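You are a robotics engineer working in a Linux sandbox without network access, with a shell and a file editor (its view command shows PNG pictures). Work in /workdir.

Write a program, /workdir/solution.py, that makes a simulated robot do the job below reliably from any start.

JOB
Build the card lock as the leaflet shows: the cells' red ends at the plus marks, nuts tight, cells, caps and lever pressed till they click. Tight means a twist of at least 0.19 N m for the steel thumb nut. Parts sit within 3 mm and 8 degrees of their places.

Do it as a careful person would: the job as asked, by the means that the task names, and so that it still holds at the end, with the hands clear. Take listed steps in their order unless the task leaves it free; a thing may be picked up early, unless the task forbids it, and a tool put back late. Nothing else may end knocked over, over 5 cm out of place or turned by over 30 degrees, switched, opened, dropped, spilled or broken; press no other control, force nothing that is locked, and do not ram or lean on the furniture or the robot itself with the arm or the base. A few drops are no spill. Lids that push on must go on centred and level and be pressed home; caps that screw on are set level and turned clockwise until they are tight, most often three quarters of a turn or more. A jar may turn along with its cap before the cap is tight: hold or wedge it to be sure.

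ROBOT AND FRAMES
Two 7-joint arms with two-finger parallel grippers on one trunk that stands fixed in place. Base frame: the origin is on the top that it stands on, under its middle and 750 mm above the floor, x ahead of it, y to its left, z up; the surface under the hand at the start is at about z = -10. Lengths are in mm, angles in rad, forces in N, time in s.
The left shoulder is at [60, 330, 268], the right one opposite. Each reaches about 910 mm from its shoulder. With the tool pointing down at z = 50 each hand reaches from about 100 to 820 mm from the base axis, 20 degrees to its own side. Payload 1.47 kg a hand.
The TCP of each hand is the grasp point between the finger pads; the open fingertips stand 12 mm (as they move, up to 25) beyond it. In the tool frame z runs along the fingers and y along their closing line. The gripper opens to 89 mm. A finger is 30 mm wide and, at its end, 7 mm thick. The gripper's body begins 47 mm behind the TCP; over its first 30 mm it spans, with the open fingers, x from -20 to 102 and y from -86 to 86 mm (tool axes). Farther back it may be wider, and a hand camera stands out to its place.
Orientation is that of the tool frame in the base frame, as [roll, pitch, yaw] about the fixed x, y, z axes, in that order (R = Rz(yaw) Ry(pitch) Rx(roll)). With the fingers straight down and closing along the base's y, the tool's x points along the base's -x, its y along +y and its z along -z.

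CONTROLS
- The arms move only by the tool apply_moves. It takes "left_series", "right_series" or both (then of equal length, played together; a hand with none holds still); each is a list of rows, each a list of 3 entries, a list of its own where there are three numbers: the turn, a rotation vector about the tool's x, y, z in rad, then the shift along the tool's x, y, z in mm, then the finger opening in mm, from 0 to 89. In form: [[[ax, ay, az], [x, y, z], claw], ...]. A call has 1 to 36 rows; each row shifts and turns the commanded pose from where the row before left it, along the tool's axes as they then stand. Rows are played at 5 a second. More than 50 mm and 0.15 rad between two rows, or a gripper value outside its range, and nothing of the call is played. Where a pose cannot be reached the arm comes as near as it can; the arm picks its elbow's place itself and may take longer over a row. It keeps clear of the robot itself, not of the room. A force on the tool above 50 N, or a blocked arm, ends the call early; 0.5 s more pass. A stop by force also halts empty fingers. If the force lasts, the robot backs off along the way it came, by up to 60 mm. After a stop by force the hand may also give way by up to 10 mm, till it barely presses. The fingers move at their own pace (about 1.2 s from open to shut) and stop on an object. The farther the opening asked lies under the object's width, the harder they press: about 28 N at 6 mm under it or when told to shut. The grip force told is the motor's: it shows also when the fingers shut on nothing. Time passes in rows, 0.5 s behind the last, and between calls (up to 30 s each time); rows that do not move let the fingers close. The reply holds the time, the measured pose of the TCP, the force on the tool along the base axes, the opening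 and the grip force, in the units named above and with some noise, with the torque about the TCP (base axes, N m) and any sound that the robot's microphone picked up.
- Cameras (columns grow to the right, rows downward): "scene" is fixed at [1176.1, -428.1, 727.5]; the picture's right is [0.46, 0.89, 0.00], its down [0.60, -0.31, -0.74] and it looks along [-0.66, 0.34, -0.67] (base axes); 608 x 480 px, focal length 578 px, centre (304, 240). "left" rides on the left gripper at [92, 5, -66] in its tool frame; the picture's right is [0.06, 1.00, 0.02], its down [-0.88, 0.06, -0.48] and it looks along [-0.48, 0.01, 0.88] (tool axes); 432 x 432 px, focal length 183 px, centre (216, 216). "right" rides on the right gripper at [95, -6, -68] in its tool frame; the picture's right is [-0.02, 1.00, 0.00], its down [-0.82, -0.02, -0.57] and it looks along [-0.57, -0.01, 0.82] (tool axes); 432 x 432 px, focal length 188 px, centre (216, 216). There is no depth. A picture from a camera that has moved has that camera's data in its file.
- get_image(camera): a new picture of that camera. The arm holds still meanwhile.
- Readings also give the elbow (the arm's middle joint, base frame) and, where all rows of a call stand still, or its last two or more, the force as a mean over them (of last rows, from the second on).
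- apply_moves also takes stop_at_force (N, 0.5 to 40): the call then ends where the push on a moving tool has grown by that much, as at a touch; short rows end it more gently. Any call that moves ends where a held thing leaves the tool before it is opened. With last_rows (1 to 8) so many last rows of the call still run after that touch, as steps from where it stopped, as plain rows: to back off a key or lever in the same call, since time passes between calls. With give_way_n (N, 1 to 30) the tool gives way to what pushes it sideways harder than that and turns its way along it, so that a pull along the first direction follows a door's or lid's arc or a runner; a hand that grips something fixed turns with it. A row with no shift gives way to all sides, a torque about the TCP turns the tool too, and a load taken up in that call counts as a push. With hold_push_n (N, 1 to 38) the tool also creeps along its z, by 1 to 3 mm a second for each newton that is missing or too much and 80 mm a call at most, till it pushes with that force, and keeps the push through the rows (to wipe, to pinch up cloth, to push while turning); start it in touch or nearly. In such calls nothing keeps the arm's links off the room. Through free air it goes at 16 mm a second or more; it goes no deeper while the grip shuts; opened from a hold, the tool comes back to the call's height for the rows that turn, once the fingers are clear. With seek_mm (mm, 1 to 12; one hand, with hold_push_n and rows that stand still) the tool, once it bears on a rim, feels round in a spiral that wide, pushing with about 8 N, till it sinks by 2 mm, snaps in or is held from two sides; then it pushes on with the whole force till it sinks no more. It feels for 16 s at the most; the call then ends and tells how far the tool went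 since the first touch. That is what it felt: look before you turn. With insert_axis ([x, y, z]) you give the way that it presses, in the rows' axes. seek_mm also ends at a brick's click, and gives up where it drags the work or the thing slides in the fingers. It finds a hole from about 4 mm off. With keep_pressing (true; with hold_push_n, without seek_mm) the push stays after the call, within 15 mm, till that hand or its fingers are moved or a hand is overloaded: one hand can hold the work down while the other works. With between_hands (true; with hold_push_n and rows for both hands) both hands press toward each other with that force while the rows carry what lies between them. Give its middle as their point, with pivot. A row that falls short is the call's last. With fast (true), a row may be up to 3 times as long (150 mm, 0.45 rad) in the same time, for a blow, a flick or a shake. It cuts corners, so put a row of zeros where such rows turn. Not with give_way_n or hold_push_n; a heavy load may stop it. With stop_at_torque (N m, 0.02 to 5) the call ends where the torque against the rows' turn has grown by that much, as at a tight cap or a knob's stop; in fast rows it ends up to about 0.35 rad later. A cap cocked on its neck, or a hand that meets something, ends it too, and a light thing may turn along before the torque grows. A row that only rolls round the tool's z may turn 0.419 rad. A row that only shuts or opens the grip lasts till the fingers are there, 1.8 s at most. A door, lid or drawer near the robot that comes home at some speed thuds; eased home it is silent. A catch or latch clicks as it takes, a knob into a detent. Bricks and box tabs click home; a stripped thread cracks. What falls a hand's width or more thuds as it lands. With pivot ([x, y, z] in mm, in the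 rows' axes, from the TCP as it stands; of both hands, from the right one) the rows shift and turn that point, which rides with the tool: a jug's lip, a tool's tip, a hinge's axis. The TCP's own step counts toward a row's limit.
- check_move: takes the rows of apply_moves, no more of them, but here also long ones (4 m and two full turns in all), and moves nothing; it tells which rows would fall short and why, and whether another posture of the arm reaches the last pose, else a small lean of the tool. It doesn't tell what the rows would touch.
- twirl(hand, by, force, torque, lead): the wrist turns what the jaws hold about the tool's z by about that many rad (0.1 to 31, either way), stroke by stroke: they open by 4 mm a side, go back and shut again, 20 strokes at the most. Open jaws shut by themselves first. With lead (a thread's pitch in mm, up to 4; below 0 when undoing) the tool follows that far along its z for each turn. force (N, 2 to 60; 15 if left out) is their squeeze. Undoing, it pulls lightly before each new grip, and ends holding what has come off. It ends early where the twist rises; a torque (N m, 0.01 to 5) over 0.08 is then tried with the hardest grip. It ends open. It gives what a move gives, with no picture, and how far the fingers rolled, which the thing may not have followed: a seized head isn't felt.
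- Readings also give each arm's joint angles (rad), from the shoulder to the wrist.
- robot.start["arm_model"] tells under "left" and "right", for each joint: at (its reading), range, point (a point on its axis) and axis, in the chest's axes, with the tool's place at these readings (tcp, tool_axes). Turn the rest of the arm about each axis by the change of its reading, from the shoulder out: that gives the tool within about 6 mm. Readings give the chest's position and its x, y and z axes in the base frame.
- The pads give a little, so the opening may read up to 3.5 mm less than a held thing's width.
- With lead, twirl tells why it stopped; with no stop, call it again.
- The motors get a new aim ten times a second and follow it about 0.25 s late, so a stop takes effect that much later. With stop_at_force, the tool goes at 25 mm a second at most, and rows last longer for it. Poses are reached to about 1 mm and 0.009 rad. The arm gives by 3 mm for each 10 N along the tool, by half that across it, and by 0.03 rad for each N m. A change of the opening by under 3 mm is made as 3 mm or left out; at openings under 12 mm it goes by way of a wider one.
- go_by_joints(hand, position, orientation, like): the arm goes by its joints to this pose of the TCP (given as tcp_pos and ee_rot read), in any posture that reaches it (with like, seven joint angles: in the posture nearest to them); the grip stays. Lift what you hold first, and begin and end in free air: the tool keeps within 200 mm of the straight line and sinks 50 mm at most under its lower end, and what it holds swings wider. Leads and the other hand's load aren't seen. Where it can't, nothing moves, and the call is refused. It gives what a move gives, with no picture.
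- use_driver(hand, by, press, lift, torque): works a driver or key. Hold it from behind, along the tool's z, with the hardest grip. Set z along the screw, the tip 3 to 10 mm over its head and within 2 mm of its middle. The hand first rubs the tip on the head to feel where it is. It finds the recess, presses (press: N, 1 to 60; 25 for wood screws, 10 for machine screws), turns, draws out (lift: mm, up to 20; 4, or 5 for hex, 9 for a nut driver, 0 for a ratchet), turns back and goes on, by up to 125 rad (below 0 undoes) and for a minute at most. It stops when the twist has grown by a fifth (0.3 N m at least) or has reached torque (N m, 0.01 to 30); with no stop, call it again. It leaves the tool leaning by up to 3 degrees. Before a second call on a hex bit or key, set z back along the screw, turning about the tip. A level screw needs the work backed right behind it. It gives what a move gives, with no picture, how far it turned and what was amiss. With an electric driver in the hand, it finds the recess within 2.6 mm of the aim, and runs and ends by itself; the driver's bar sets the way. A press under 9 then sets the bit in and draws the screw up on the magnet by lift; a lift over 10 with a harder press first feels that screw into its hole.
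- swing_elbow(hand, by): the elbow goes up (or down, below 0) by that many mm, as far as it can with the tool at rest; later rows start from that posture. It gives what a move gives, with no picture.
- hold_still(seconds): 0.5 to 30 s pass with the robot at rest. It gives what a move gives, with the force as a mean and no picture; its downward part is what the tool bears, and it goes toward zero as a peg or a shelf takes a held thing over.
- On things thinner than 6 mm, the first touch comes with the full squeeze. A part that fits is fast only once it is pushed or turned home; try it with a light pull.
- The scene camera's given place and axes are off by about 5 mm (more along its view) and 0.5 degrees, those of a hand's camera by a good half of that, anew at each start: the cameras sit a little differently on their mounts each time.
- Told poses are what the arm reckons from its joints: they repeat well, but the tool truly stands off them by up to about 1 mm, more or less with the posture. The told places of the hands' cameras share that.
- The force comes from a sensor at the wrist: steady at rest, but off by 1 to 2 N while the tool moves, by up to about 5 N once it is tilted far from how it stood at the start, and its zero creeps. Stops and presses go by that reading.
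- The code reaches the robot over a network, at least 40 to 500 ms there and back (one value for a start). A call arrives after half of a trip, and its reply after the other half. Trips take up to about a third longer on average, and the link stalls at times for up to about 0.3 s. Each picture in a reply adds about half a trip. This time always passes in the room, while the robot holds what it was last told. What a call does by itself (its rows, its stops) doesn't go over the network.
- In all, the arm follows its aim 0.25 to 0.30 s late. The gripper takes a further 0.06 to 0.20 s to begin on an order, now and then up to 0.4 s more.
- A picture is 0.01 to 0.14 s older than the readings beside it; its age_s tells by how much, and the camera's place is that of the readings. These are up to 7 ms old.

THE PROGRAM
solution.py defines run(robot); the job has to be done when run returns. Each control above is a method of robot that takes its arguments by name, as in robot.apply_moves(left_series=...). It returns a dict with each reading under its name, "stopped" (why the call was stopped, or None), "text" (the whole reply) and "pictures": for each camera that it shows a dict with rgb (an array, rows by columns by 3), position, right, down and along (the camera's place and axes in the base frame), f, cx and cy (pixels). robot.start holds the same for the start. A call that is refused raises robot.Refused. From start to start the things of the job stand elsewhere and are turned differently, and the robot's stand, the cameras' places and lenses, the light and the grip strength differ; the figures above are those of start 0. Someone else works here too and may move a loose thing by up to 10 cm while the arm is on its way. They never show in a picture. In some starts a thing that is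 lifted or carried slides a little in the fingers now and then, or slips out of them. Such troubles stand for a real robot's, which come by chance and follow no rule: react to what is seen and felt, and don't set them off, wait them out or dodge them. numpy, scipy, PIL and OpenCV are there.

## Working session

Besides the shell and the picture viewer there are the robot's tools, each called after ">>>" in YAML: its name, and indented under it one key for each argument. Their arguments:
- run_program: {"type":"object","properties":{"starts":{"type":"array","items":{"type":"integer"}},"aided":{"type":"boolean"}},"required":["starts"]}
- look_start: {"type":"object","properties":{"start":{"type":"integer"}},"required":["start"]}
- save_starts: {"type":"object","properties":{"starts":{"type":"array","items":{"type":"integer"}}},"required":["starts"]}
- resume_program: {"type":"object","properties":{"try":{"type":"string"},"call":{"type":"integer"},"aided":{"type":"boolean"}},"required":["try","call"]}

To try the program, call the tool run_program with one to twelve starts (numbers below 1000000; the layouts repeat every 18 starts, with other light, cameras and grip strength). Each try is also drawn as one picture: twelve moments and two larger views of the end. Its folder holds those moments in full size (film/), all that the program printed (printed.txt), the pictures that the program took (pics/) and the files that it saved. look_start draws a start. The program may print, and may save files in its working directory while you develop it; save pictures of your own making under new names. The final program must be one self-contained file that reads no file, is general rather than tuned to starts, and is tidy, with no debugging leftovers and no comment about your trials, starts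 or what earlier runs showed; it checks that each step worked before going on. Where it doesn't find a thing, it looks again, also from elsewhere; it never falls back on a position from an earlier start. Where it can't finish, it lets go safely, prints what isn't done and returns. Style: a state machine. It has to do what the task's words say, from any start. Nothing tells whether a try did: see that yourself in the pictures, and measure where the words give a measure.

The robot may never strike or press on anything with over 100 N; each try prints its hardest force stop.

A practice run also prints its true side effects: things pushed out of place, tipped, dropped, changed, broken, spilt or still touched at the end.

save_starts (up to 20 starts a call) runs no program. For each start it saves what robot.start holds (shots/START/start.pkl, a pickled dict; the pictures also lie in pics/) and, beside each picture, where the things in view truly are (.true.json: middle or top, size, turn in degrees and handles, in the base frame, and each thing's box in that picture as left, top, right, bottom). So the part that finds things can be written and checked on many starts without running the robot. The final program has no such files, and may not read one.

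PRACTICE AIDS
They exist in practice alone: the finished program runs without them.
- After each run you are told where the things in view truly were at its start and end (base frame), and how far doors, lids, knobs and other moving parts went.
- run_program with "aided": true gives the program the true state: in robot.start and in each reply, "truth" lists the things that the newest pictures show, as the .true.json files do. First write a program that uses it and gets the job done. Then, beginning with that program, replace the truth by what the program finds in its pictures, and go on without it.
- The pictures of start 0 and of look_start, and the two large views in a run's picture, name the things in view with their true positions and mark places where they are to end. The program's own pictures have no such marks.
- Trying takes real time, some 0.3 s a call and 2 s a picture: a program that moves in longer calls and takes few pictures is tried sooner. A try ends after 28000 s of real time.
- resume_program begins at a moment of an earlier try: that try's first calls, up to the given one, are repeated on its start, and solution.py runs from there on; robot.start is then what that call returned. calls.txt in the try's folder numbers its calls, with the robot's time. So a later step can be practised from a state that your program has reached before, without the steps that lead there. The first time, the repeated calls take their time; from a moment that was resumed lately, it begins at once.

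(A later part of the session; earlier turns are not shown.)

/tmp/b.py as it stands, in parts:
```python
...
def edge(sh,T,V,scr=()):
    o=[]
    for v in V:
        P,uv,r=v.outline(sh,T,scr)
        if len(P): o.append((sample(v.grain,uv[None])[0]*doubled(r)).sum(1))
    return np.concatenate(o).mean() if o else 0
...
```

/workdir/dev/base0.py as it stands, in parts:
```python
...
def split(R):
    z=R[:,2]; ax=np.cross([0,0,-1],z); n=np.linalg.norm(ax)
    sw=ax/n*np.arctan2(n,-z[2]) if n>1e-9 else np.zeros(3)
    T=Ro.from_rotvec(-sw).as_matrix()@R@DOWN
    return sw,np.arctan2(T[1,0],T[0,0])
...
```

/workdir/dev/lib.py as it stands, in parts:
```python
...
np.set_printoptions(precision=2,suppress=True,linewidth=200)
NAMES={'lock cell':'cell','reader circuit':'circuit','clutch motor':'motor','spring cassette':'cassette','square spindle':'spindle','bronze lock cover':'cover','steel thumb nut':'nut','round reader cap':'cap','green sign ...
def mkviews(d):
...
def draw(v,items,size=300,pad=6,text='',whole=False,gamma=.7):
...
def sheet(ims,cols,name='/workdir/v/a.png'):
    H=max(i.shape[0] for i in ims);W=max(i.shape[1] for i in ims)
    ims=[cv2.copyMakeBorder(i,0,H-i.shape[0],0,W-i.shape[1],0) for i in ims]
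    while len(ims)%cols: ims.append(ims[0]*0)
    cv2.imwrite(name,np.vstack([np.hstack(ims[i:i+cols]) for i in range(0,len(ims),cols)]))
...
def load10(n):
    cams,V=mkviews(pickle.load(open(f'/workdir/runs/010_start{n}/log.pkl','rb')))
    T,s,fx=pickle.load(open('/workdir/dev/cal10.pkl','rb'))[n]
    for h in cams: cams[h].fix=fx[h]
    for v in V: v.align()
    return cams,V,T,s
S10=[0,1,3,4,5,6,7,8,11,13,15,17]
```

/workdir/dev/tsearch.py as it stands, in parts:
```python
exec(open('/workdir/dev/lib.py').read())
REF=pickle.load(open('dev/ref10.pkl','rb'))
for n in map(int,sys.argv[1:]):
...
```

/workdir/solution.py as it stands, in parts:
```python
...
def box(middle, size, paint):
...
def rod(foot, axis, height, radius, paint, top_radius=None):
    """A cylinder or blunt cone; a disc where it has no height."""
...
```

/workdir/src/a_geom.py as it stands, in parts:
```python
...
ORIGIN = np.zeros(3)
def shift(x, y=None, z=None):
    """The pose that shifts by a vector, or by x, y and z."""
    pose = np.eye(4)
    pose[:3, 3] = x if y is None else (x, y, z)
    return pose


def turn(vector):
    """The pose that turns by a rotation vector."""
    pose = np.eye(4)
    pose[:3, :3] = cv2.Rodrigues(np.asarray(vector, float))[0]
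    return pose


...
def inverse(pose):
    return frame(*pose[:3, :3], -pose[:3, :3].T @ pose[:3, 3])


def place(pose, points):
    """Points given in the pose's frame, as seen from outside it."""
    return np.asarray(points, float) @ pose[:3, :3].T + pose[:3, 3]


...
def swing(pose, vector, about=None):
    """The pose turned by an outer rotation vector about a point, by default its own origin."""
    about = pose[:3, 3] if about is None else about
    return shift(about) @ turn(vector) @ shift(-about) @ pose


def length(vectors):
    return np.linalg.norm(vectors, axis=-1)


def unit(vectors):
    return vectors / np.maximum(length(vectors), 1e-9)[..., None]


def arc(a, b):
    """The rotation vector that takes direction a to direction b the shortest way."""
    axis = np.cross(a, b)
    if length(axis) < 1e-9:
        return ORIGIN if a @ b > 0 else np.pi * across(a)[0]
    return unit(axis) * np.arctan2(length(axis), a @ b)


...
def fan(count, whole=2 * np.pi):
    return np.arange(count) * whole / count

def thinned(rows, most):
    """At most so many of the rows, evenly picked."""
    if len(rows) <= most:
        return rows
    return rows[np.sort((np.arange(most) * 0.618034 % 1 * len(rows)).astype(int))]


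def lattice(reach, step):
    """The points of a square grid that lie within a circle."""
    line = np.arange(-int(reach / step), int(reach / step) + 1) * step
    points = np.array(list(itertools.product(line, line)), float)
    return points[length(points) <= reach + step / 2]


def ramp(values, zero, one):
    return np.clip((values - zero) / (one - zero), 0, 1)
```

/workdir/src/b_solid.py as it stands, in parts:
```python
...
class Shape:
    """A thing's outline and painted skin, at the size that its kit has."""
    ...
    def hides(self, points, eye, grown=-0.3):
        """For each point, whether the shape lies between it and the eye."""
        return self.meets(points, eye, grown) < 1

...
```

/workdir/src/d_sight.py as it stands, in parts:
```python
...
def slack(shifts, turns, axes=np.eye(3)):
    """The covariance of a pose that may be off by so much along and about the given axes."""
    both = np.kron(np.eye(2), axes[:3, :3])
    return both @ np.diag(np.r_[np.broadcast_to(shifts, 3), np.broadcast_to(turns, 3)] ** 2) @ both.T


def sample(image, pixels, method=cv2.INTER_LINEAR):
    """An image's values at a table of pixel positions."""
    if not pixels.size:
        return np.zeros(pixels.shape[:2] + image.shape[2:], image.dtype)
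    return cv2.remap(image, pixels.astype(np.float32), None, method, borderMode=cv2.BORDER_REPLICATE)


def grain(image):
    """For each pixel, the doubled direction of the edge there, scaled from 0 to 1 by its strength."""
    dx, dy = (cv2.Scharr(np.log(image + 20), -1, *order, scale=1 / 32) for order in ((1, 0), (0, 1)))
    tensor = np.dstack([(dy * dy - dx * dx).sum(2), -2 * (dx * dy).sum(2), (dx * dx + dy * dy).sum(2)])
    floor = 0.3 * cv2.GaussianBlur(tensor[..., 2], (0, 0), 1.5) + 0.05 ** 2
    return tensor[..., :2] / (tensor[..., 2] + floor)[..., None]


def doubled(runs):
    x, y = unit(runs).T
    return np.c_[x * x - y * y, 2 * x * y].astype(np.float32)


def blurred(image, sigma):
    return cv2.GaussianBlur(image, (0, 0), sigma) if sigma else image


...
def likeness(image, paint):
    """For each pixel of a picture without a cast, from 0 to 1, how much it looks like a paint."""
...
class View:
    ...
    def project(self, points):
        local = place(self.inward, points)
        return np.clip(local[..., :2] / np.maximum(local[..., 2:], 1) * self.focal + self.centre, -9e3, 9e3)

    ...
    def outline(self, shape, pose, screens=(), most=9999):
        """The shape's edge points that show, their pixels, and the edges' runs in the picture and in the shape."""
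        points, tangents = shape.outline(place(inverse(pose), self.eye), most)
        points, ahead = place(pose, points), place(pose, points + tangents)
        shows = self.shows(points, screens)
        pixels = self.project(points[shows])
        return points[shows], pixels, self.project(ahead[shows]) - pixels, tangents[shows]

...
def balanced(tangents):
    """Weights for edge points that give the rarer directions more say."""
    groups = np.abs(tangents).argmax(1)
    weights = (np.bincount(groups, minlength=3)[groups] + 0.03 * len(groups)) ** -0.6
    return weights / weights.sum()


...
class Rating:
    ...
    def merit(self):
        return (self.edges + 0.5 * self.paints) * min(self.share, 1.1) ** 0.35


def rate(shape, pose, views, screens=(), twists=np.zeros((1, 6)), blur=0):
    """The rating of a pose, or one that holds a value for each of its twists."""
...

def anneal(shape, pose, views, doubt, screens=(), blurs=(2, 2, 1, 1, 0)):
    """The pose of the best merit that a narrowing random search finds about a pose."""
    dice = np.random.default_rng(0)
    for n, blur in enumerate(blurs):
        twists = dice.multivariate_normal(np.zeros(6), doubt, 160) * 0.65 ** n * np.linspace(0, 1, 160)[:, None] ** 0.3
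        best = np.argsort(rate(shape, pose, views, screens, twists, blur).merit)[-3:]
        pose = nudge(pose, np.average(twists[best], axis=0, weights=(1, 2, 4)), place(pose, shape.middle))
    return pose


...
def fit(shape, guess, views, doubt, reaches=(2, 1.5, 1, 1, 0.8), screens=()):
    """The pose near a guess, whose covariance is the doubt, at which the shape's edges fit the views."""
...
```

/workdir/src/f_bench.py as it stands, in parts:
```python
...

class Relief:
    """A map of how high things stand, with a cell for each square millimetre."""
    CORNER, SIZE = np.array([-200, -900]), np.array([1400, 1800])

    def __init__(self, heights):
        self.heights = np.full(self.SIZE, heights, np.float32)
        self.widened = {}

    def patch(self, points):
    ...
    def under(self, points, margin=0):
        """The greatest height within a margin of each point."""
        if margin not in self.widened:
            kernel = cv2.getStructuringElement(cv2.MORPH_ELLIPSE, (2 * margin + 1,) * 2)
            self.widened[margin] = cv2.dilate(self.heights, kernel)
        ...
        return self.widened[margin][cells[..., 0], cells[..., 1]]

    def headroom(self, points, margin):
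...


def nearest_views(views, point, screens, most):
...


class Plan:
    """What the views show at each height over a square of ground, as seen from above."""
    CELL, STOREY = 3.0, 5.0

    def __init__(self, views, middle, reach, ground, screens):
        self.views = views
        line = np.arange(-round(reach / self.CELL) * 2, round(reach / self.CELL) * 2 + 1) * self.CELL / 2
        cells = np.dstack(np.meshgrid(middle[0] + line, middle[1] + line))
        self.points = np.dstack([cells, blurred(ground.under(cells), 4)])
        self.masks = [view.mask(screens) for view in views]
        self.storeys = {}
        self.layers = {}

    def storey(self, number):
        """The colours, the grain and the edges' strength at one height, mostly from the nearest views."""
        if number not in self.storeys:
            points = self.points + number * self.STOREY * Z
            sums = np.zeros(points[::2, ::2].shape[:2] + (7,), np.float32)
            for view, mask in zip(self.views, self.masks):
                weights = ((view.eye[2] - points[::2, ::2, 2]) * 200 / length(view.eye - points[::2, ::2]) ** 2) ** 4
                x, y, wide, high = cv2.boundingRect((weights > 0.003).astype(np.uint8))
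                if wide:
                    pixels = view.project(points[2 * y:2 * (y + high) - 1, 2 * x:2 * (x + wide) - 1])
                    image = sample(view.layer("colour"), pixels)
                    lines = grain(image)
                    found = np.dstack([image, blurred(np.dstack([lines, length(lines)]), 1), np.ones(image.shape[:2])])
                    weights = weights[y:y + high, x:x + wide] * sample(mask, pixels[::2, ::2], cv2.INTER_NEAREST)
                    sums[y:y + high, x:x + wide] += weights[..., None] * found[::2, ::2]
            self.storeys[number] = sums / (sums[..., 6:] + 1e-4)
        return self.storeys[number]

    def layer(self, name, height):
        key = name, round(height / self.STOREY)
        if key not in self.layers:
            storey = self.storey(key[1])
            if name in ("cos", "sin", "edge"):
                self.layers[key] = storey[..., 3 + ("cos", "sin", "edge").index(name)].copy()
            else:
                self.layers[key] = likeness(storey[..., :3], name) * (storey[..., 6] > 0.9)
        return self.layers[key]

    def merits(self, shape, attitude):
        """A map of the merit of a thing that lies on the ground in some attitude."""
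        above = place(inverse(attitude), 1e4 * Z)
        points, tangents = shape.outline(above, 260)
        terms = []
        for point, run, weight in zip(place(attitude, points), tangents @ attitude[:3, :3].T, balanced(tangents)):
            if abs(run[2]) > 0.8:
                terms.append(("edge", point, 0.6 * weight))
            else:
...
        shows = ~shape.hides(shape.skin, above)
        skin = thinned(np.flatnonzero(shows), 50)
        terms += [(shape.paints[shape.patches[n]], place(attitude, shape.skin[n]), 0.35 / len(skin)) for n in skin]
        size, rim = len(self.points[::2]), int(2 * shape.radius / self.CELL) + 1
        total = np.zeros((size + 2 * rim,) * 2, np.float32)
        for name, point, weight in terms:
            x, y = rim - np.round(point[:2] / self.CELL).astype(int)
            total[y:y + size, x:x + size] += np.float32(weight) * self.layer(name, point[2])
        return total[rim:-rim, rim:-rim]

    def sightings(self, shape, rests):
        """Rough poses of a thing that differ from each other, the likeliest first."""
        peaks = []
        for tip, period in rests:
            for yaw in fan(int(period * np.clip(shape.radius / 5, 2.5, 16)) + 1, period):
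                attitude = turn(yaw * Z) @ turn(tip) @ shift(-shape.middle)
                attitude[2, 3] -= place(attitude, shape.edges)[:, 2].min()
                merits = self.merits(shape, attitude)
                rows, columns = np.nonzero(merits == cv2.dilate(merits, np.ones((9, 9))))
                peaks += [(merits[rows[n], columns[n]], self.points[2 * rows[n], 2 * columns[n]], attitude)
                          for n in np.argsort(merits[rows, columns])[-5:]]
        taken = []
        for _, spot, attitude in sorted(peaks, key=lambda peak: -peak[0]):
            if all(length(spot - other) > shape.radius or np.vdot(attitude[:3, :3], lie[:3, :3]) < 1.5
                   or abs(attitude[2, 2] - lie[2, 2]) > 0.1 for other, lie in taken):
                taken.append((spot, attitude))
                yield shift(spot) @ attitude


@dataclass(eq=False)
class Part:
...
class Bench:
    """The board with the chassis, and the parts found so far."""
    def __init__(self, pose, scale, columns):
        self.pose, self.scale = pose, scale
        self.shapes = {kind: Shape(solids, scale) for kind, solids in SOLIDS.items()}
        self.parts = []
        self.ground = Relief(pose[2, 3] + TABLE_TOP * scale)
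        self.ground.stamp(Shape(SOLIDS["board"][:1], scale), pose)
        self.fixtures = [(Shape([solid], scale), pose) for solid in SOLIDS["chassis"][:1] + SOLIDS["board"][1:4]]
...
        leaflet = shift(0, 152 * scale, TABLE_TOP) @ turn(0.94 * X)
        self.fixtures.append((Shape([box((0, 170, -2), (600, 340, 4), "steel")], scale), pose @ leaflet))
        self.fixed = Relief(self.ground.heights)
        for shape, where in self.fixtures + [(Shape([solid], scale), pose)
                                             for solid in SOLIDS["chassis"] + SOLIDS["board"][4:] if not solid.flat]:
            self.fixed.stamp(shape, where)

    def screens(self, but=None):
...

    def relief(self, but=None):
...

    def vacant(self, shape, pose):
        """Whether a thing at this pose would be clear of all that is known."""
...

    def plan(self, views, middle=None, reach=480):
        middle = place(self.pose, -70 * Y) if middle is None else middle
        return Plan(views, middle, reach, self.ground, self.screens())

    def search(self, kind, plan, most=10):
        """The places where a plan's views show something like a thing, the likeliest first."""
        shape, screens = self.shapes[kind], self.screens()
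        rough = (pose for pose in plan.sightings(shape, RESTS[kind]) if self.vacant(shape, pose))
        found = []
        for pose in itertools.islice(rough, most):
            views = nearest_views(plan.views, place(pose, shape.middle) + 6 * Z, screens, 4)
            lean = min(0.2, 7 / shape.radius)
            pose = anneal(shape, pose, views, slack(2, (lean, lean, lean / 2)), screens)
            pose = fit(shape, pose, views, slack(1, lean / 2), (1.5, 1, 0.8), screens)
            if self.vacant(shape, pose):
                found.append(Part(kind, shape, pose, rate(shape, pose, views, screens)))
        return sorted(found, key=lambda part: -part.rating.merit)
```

```bash
cd /workdir && cat > dev/tfail.py <<'E'
exec(open('/workdir/dev/lib.py').read())
REF=pickle.load(open('dev/ref10.pkl','rb'))
ims=[]
ORD=['cover','circuit','cassette','cap','cell','motor','lens','lever','nut','spindle']
for a in sys.argv[1:]:
    n,k=a.split(':'); n=int(n)
    cams,V,C,s=load10(n); B=Bench(C,s,[(60,330),(60,-330),(0,0)])
    B.parts=[Part(kk,B.shapes[kk],T) for kk,T in REF[n] if ORD.index(kk)<ORD.index(k)]
    F=B.search(k,B.plan(V)); sh=B.shapes[k]; R=[T for kk,T in REF[n] if kk==k]; scr=B.screens()
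    bad=[p for p in F if min(length(p.middle-place(T,sh.middle)) for T in R)>3][:1]
    for T,nm in [(R[0],'true')]+[(p.pose,'bad') for p in bad]:
        vs=nearest_views(V,place(T,sh.middle)+6*Z,scr,4)
        for v in (vs*3)[:3]:
            r=rate(sh,T,[v],scr); ims.append(draw(v,[(sh,T)],150,14,f'{a} {nm} {r.edges:.2f} {r.paints:.1f}'))
sheet(ims,12)
E
export OMP_NUM_THREADS=1; python dev/tfail.py 0:lever 7:lever 3:nut 4:nut 7:nut 13:nut 15:nut 3:cap 15:cassette 1:spindle 5:spindle 15:spindle
```

```text
(no output)
```

View /workdir/v/a.png

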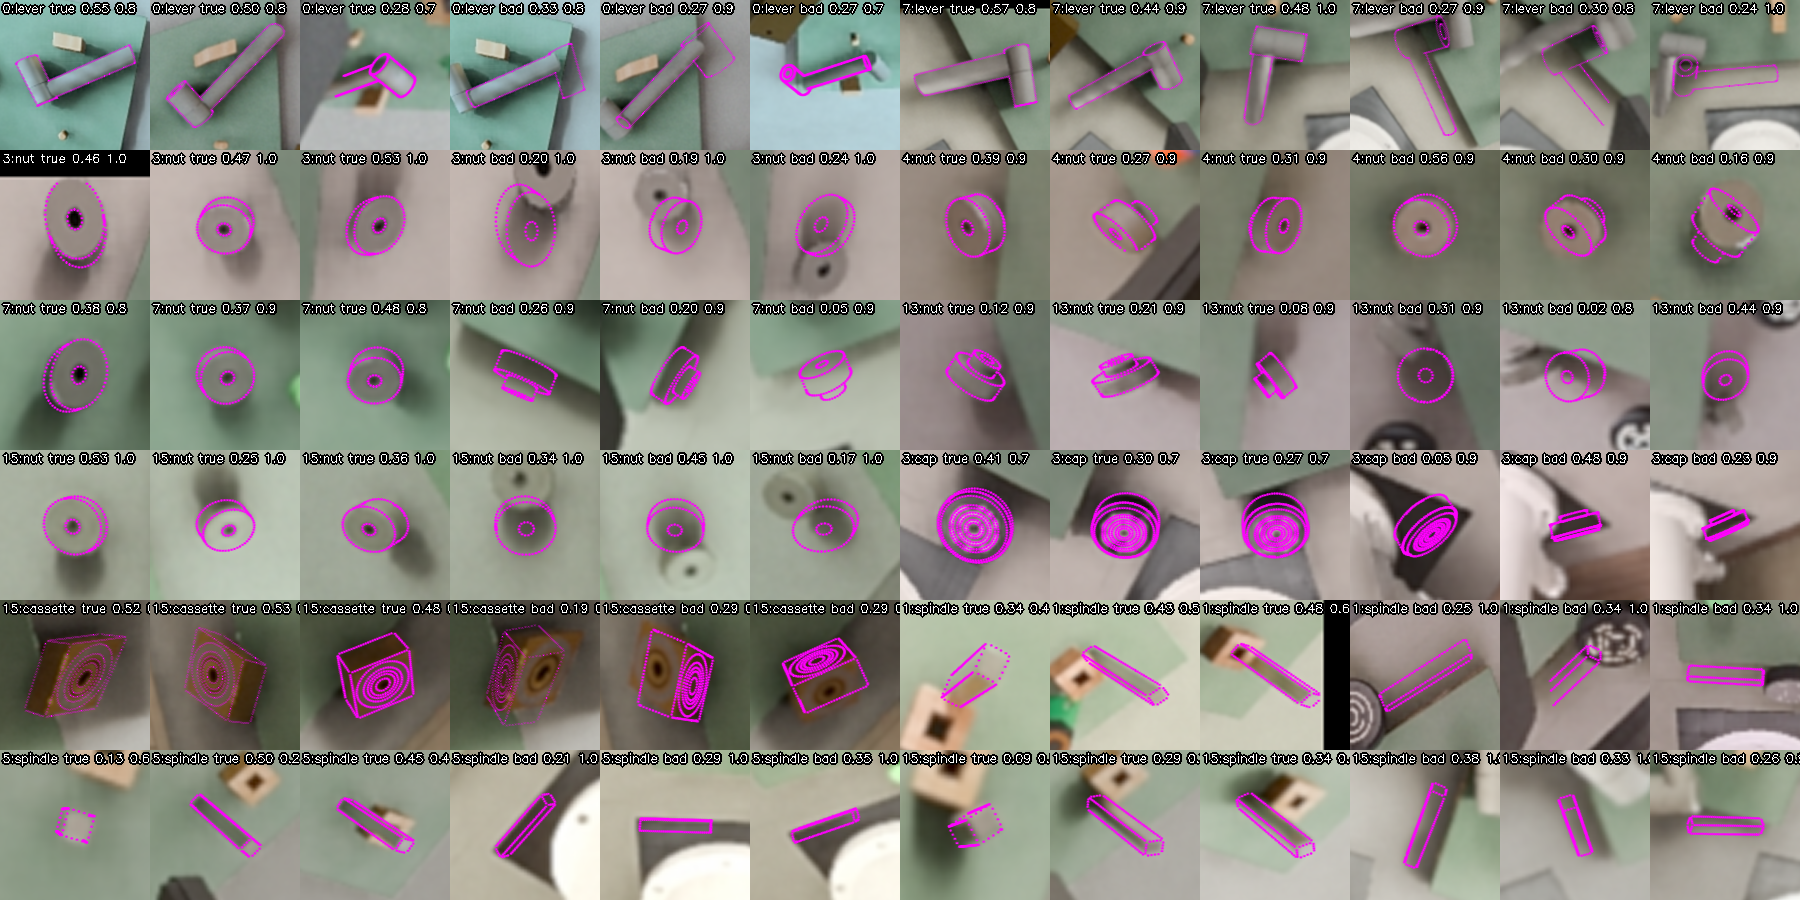

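```bash
cd /workdir && python - <<'E'
s=open('src/f_bench.py').read()
a=s.index('class Plan'); b=s.index('@dataclass(eq=False)')
s=s[:a]+'''class Plan:
    """What the views show at each height over a square of ground, as seen from above."""
    STOREY = 5.0

    def __init__(self, views, middle, reach, ground, screens, cell=1.5):
        self.views, self.cell = views, cell
        line = np.arange(-reach, reach, cell)
        cells = np.dstack(np.meshgrid(middle[0] + line, middle[1] + line))
        self.points = np.dstack([cells, blurred(ground.under(cells), 6 / cell)]).astype(np.float32)
        self.masks = [view.mask(screens) for view in views]
        self.storeys = {}
        self.layers = {}

    def storey(self, number):
        """The colours, the grain and the edges' strength at one height, mostly from the nearest views."""
        if number not in self.storeys:
            points = self.points + np.float32(number * self.STOREY * Z)
            sums = np.zeros(points.shape[:2] + (7,), np.float32)
            for view, mask in zip(self.views, self.masks):
                rays = np.float32(view.eye) - points
                weights = (200 * rays[..., 2] / np.einsum("ijk,ijk->ij", rays, rays)) ** 3
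                x, y, wide, high = cv2.boundingRect((weights > 0.012).astype(np.uint8))
                if wide:
                    window = np.s_[y:y + high, x:x + wide]
                    pixels = view.project(points[window])
                    image = sample(view.layer("colour"), pixels)
                    lines = grain(image)
                    found = np.dstack([image, lines, length(lines), np.ones_like(image[..., 0])])
                    sums[window] += (weights[window] * sample(mask, pixels, cv2.INTER_NEAREST))[..., None] * found
            self.storeys[number] = sums / (sums[..., 6:] + np.float32([1e-6] * 3 + [0.02] * 4))
        return self.storeys[number]

    def layer(self, name, height, stride):
        """One measure at one height. A paint counts where it stands out from what is round it."""
        key = name, round(height / self.STOREY), stride
        if key not in self.layers:
            storey = self.storey(key[1])
            if name in ("cos", "sin", "edge"):
                layer = storey[..., 3 + ("cos", "sin", "edge").index(name)]
            else:
                layer = likeness(storey[..., :3], name) * storey[..., 6]
                window = (int(30 * stride / self.cell),) * 2
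                layer -= 0.8 * storey[..., 6] * cv2.blur(layer, window) / (cv2.blur(storey[..., 6], window) + 0.01)
            self.layers[key] = blurred(layer, 0.4 * stride + 0.2)[::stride, ::stride].copy()
        return self.layers[key]

    def merits(self, shape, attitude, stride):
        """A map of the merit of a thing that lies on the ground in some attitude."""
        above = place(inverse(attitude), 1e4 * Z)
        points, tangents = shape.outline(above, 200)
        terms = []
        for point, run, weight in zip(place(attitude, points), tangents @ attitude[:3, :3].T, balanced(tangents)):
            if abs(run[2]) > 0.8:
                terms.append(("edge", point, 0.6 * weight))
            else:
                terms += zip(("cos", "sin"), (point, point), weight * doubled(run[None, :2])[0])
        shows = ~shape.hides(shape.skin, above)
        for n, paint in enumerate(shape.paints):
            patch = thinned(shape.skin[shows & (shape.patches == n)], 24)
            terms += [(paint, point, PW / len(shape.paints) / len(patch)) for point in place(attitude, patch)]
        size, rim = len(self.points[::stride]), int(shape.radius / self.cell / stride) + 2
        total = np.zeros((size + 2 * rim,) * 2, np.float32)
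        for name, point, weight in terms:
            x, y = rim - np.round(point[:2] / self.cell / stride).astype(int)
            total[y:y + size, x:x + size] += np.float32(weight) * self.layer(name, point[2], stride)
        return total[rim:-rim, rim:-rim]

    def sightings(self, shape, rest):
        """Rough poses of a thing in one of its rests that differ from each other, the likeliest first."""
        tip, period = rest
        stride = round((4.5 if shape.radius > 50 else 3 if period else 1.5) / self.cell)
        peaks = []
        for yaw in fan(int(period * np.clip(shape.radius / 5, 2.5, 16)) + 1, period):
            attitude = turn(yaw * Z) @ turn(tip) @ shift(-shape.middle)
            attitude[2, 3] -= place(attitude, shape.edges)[:, 2].min()
            merits = self.merits(shape, attitude, stride)
            rows, columns = np.nonzero((merits == cv2.dilate(merits, np.ones((9, 9)))) & (merits > 0.03))
            for n in np.argsort(merits[rows, columns])[-12:]:
                peaks.append((merits[rows[n], columns[n]], self.points[stride * rows[n], stride * columns[n]], attitude))
        taken = []
        for _, spot, attitude in sorted(peaks, key=lambda peak: -peak[0]):
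            if all(length(spot - other) > shape.radius or (period > 4 and np.vdot(attitude[:3, :3], lie[:3, :3]) < 1)
                   for other, lie in taken):
                taken.append((spot, attitude))
                yield shift(spot) @ attitude


'''+s[b:]
a=s.index('        rough = (pose for'); b=s.index("            views = nearest_views(plan")
s=s[:a]+'''        rough = []
        for n, rest in enumerate(RESTS[kind]):
            poses = (self.bedded(shape, pose) for pose in plan.sightings(shape, rest))
            rough += itertools.islice((pose for pose in poses if self.vacant(shape, pose)), 3 if n else most)
        found = []
        for pose in rough:
'''+s[b:]
s=s.replace("most=10)","most=7)").replace('''    def plan(self''','''    def bedded(self, shape, pose):
        """A level pose, tilted as the thing would lie across the board's edge."""
        points = place(pose, thinned(shape.hull, 200))
        middle = points.mean(0)
        ground = self.ground.under(points)
        if not 0.1 < np.mean(ground > self.pose[2, 3] - 5) < 0.65:
            return shift((np.median(ground) - points[:, 2].min()) * Z) @ pose
        slope = np.linalg.lstsq(points[:, :2] - middle[:2], ground - ground.mean(), rcond=None)[0]
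        pose = swing(pose, arc(Z, unit(np.r_[-slope, 1])), middle)
        return shift(-self.ground.headroom(place(pose, shape.hull), 0) * Z) @ pose

    def plan(self''')
s=s.replace('''        self.fixtures += [(Shape([rod((x, y, -30), Z, 330, 56, "steel")]), np.eye(4)) for x, y in columns]
''','''        for x, y in columns:
            foot = shift(x, y, pose[2, 3] + TABLE_TOP * scale)
            self.fixtures += [(Shape([rod(ORIGIN, Z, 300, 52, "steel")]), foot),
                              (Shape([box(2 * Z, (156, 156, 4), "black") if y else rod(ORIGIN, Z, 50, 58, "steel")]), foot)]
''')
open('src/f_bench.py','w').write(s)
s=open('src/d_sight.py').read()
s=s.replace("return (self.edges + 0.5 * self.paints) * min(self.share, 1.1) ** 0.35","return (self.edges + 0.3 * np.minimum(self.paints - 0.7, 0.1 * (self.paints - 0.7))) * min(self.share, 1.1) ** 0.4")
s=s.replace('''    dx, dy = (cv2.Scharr(np.log(image + 20), -1,''','''    levels = np.log(image + 20)
    levels -= BP * blurred(levels, 2.5)
    dx, dy = (cv2.Scharr(levels, -1,''').replace("0.3 * cv2.GaussianBlur(tensor[..., 2], (0, 0), 1.5) + 0.05 ** 2","LOC * blurred(tensor[..., 2], 1.5) + NZ * np.median(tensor[::3, ::3, 2]) + FL ** 2")
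open('src/d_sight.py','w').write(s)
E
cat > dev/tsteel.py <<'E'
exec(open('/workdir/dev/lib.py').read())
REF=pickle.load(open('dev/ref10.pkl','rb'))
PW=.3;BP=0;LOC=.3;NZ=0;FL=.05;KS=['lever','nut','spindle']
exec(sys.argv[1])
ORD=['cover','circuit','cassette','cap','cell','motor','lens','lever','nut','spindle']; O={k:'' for k in KS}
for n in S10:
    cams,V,C,s=load10(n); B=Bench(C,s,[(60,330),(60,-330),(0,0)]); PL=None
    for k in KS:
        B.parts=[Part(kk,B.shapes[kk],T) for kk,T in REF[n] if ORD.index(kk)<ORD.index(k)]
        PL=PL or B.plan(V); F=B.search(k,PL); sh=B.shapes[k]; R=[place(T,sh.middle) for kk,T in REF[n] if kk==k]
        good=min(max([p.rating.merit for p in F if length(p.middle-r)<4]+[0]) for r in R); bad=max([p.rating.merit for p in F if min(length(p.middle-r) for r in R)>=4]+[0])
        O[k]+=f' {good*100:2.0f}/{bad*100:2.0f}'+'! '[int(good>bad)]
print(sys.argv[1]); [print(f'{k:8}',o) for k,o in O.items()]
E
export OMP_NUM_THREADS=1; time (python dev/tsteel.py "FL=.05" & python dev/tsteel.py "BP=.8;NZ=3;FL=.015;LOC=.4"; wait)
```

```text
BP=.8;NZ=3;FL=.015;LOC=.4
lever     44/24   0/30! 52/28  43/26  39/21  52/29   0/20! 48/19  44/25  48/23  53/19  49/22 
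nut       38/33  46/35  53/40   0/35! 49/35  49/39  46/36  48/35  47/37   0/35! 42/31  43/40 
spindle    0/23!  0/20!  0/35!  0/19! 40/35  31/14  25/21  49/19   0/20! 37/28  32/27  47/21 
FL=.05
lever      0/21!  0/33!  0/30! 49/24  40/20  55/34   0/27! 50/25  44/24   0/27! 56/20  51/21 
nut       42/33  45/36  57/38  20/35! 48/32  52/38  45/37  47/32  47/37   0/37! 40/37  44/43 
spindle    0/30!  0/29!  0/28!  0/25! 44/37  34/19  27/23  52/22   0/25!  0/31! 31/30  45/23 
real	3m56.236s
user	7m44.654s
sys	0m1.095s
```

```bash
cd /workdir && python - <<'E'
s=open('src/f_bench.py').read()
s=s.replace('''found = np.dstack([image, lines, length(lines), np.ones_like(image[..., 0])])''','''upright = (lines * doubled(rays[window][..., :2])).sum(2)
                    found = np.dstack([image, lines, upright, np.ones_like(upright)])''').replace('"edge"','"upright"').replace("0.6 * weight","weight").replace("and the edges' strength","and the upright edges")
open('src/f_bench.py','w').write(s)
s=open('src/d_sight.py').read()
s=s.replace('''    x, y = unit(runs).T
    return np.c_[x * x - y * y, 2 * x * y].astype(np.float32)''','''    x, y = runs[..., 0], runs[..., 1]
    return (np.stack([x * x - y * y, 2 * x * y], -1) / (x * x + y * y + 1e-9)[..., None]).astype(np.float32)''')
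s=s.replace("BP *","0.8 *").replace("LOC *","0.4 *").replace("NZ *","3 *").replace("FL **","0.015 **")
open('src/d_sight.py','w').write(s)
E
cat > /tmp/e.py <<'E'
exec(open('/workdir/dev/lib.py').read())
REF=pickle.load(open('dev/ref10.pkl','rb')); PW=.3
ORD=['cover','circuit','cassette','cap','cell','motor','lens','lever','nut','spindle']; ims=[]
for a in sys.argv[1:]:
    n,k=a.split(':'); n=int(n)
    cams,V,C,s=load10(n); B=Bench(C,s,[(60,330),(60,-330),(0,0)])
    B.parts=[Part(kk,B.shapes[kk],T) for kk,T in REF[n] if ORD.index(kk)<7]
    PL=B.plan(V); sh=B.shapes[k]; T=[T for kk,T in REF[n] if kk==k][0]; scr=B.screens()
    err=lambda P:f"{length(place(P,sh.middle)-place(T,sh.middle)):.0f}/{np.degrees(length(arc(P[:3,2],T[:3,2]))):.0f}"
    for rest in RESTS[k]:
        for i,P in enumerate(itertools.islice(PL.sightings(sh,rest),12)):
            if length(place(P,sh.middle)-place(T,sh.middle))<15:
                P2=B.bedded(sh,P); vs=nearest_views(V,place(P2,sh.middle)+6*Z,scr,4); lean=min(.2,7/sh.radius); P3=anneal(sh,P2,vs,slack(2,(lean,lean,lean/2)),scr)
                print(a,rest[0],i,err(P),err(P2),B.vacant(sh,P2),err(P3),round(rate(sh,P3,vs,scr).merit,2),round(rate(sh,T,vs,scr).merit,2))
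    if len(ims)<2: ims.append(np.clip(PL.storey(2)[...,2::-1],0,255).astype(np.uint8))
sheet(ims,2)
E
export OMP_NUM_THREADS=1; python /tmp/e.py 1:lever 7:lever 4:nut 13:nut 0:spindle 1:spindle 3:spindle 4:spindle 11:spindle
```

```text
1:lever [0.   1.57 0.  ] 3 12/170 10/170 True 7/171 0.3 0.51
1:lever [-0.   -1.57 -0.  ] 4 8/3 4/3 True 0/1 0.51 0.51
1:lever [0. 0. 0.] 0 11/89 13/91 True 14/88 0.21 0.51
1:lever [0.   3.14 0.  ] 2 12/91 16/90 True 17/91 0.23 0.51
7:lever [0. 0. 0.] 1 6/90 10/91 True 10/80 0.21 0.52
4:nut [0. 0. 0.] 2 5/31 5/31 True 6/38 0.23 0.35
4:nut [3.14 0.   0.  ] 2 5/149 5/149 True 4/145 0.2 0.35
4:nut [0.75 0.   0.  ] 5 5/30 5/30 True 1/6 0.33 0.36
4:nut [0.75 0.   0.  ] 7 6/72 6/72 True 5/70 0.21 0.35
4:nut [0.75 0.   0.  ] 8 2/33 2/33 True 1/3 0.34 0.35
4:nut [1.57 0.   0.  ] 5 9/117 14/96 True 12/93 0.18 0.35
4:nut [1.57 0.   0.  ] 7 9/63 14/79 True 9/55 0.16 0.35
0:spindle [0. 0. 0.] 9 1/0 1/0 True 5/8 0.18 0.38
1:spindle [0. 0. 0.] 10 3/0 3/0 True 2/5 0.33 0.33
3:spindle [0. 0. 0.] 10 2/0 2/0 True 1/1 0.44 0.44
4:spindle [0. 0. 0.] 10 10/0 10/0 True 6/14 0.15 0.35
11:spindle [0. 0. 0.] 6 1/0 1/0 True 4/12 0.34 0.38
```

View /workdir/v/a.png

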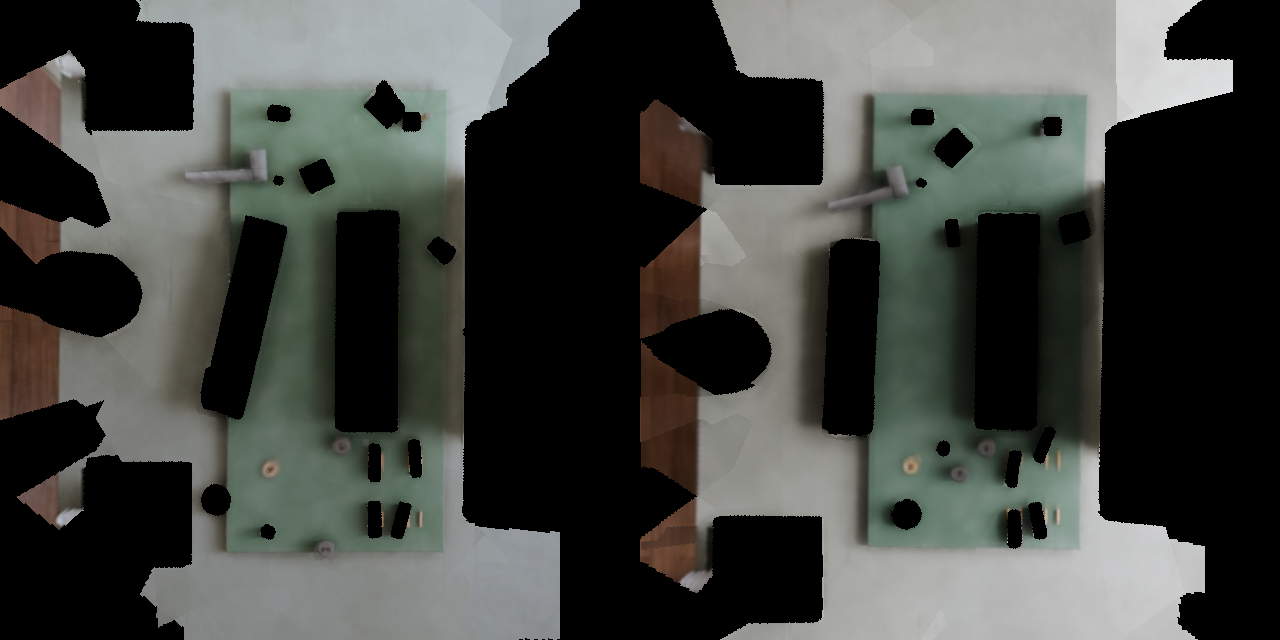

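```bash
cd /workdir && python - <<'E'
s=open('src/f_bench.py').read()
s=s.replace('''        self.points = np.dstack([cells, blurred(ground.under(cells), 6 / cell)]).astype(np.float32)
''','''        heights = ground.under(cells)
        self.points = np.dstack([cells, blurred(heights, 8 / cell)]).astype(np.float32)
        self.on_board = heights > ground.heights.min()
        rise, run = np.gradient(self.points[..., 2], cell)
        self.border = doubled(np.dstack([-rise, run])) * ramp(np.hypot(rise, run), 0.05, 0.2)[..., None]
''')
s=s.replace('''                    lines = grain(image)
''','''                    lines, border = grain(image), self.border[window]
                    lines -= np.maximum((lines * border).sum(2, keepdims=True), 0) * border
''')
s=s.replace('''            self.storeys[number] = sums /''','''            sums[points[..., 0] < NEAREST_X] = 0
            self.storeys[number] = sums /''')
a=s.index("                window = (int(30"); b=s.index("            self.layers[key] = blurred")
s=s[:a]+s[b:]
s=s.replace("layer = likeness(storey[..., :3], name) * storey[..., 6]",'layer = likeness(storey[..., :3], name) * storey[..., 6] * (self.on_board | (name != "steel"))')
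s=s.replace("One measure at one height. A paint counts where it stands out from what is round it.","One measure at one height. Steel tells nothing off the board, where the table is as grey.")
s=s.replace("class Relief:","NEAREST_X = 70\n\n\nclass Relief:")
a=s.index("            lean = min(0.2"); b=s.index("            if self.vacant(shape, pose):\n                found")
s=s[:a]+'''            doubt = self.leeway(shape, pose, relief)
            pose = fit(shape, anneal(shape, pose, views, doubt, screens), views, doubt / 4, (1.2, 1, 0.8), screens)
'''+s[b:]
s=s.replace("shape, screens = self.shapes[kind], self.screens()","shape, screens, relief = self.shapes[kind], self.screens(), self.relief()")
s=s.replace('''    def plan(self''','''    @staticmethod
    def leeway(shape, pose, relief):
        """How far a rough pose may be off: on even ground a thing lies flat."""
        under = thinned(place(pose, shape.hull), 300)[:, None, :2] + lattice(4, 4)
        tilt = min(0.25, 7 / shape.radius)
        if np.ptp(relief.under(under)) < 1:
            return slack((1.5, 1.5, 0.4), (0.012, 0.012, tilt / 2))
        return slack(2.5, (tilt, tilt, tilt / 2))

    def plan(self''').replace("3 if n else most","most - 3 * (n > 0)")
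open('src/f_bench.py','w').write(s)
s=open('src/d_sight.py').read()
s=s.replace("def anneal(shape, pose, views, doubt, screens=(), blurs=(2, 2, 1, 1, 0)):","def anneal(shape, pose, views, doubt, screens=()):").replace("enumerate(blurs)","enumerate((2, 2, 1, 1, 0) if np.trace(doubt) > 9 else (1, 1, 0, 0))")
open('src/d_sight.py','w').write(s)
E
export OMP_NUM_THREADS=1; time (python dev/tsteel.py "PW=.3" & python dev/tsteel.py "KS=['cover','circuit','cassette','cap','cell','motor','lens']"; wait)
```

```text
PW=.3
lever     44/20  52/30  52/28  47/28  38/21  51/28  52/32  48/18  44/25  48/24  53/18  49/27 
nut       38/30  45/36  52/36   0/35! 49/32  48/39  44/36  46/32  47/36   0/38! 42/40  43/43!
spindle    0/14! 36/12  43/15   0/13! 41/10  36/17  25/17  50/13   0/35! 41/18  30/16  49/17 
KS=['cover','circuit','cassette','cap','cell','motor','lens']
cover     57/ 7  41/ 6  59/ 7  68/10  64/ 4  51/ 9  40/ 6  60/10  60/12  53/ 4  54/ 4  49/ 2 
circuit   53/10  46/22  41/17  44/16  45/13  41/14  49/17  49/ 9  42/21  46/24  37/13  51/11 
cassette  58/11  59/24  59/29  60/21  55/32  53/20  56/18  61/23  50/24  58/25  49/33  58/16 
cap       45/12  33/22  30/19  46/20  61/16  54/13  41/18  45/17  58/24  33/14  37/25  42/18 
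cell      39/27  41/32  44/22  47/42  47/38  40/23  36/21  48/35  48/33  36/25  38/22  43/35 
motor     45/ 7  45/42  45/16  53/12  53/ 9  41/ 9  49/ 8  50/12  49/ 6  37/10  43/15  47/11 
lens      50/14  47/17  52/12  53/18  46/21  53/19  52/17  50/ 0  50/16  51/15  57/16  59/19 
real	4m49.306s
user	9m6.144s
sys	0m1.736s
```

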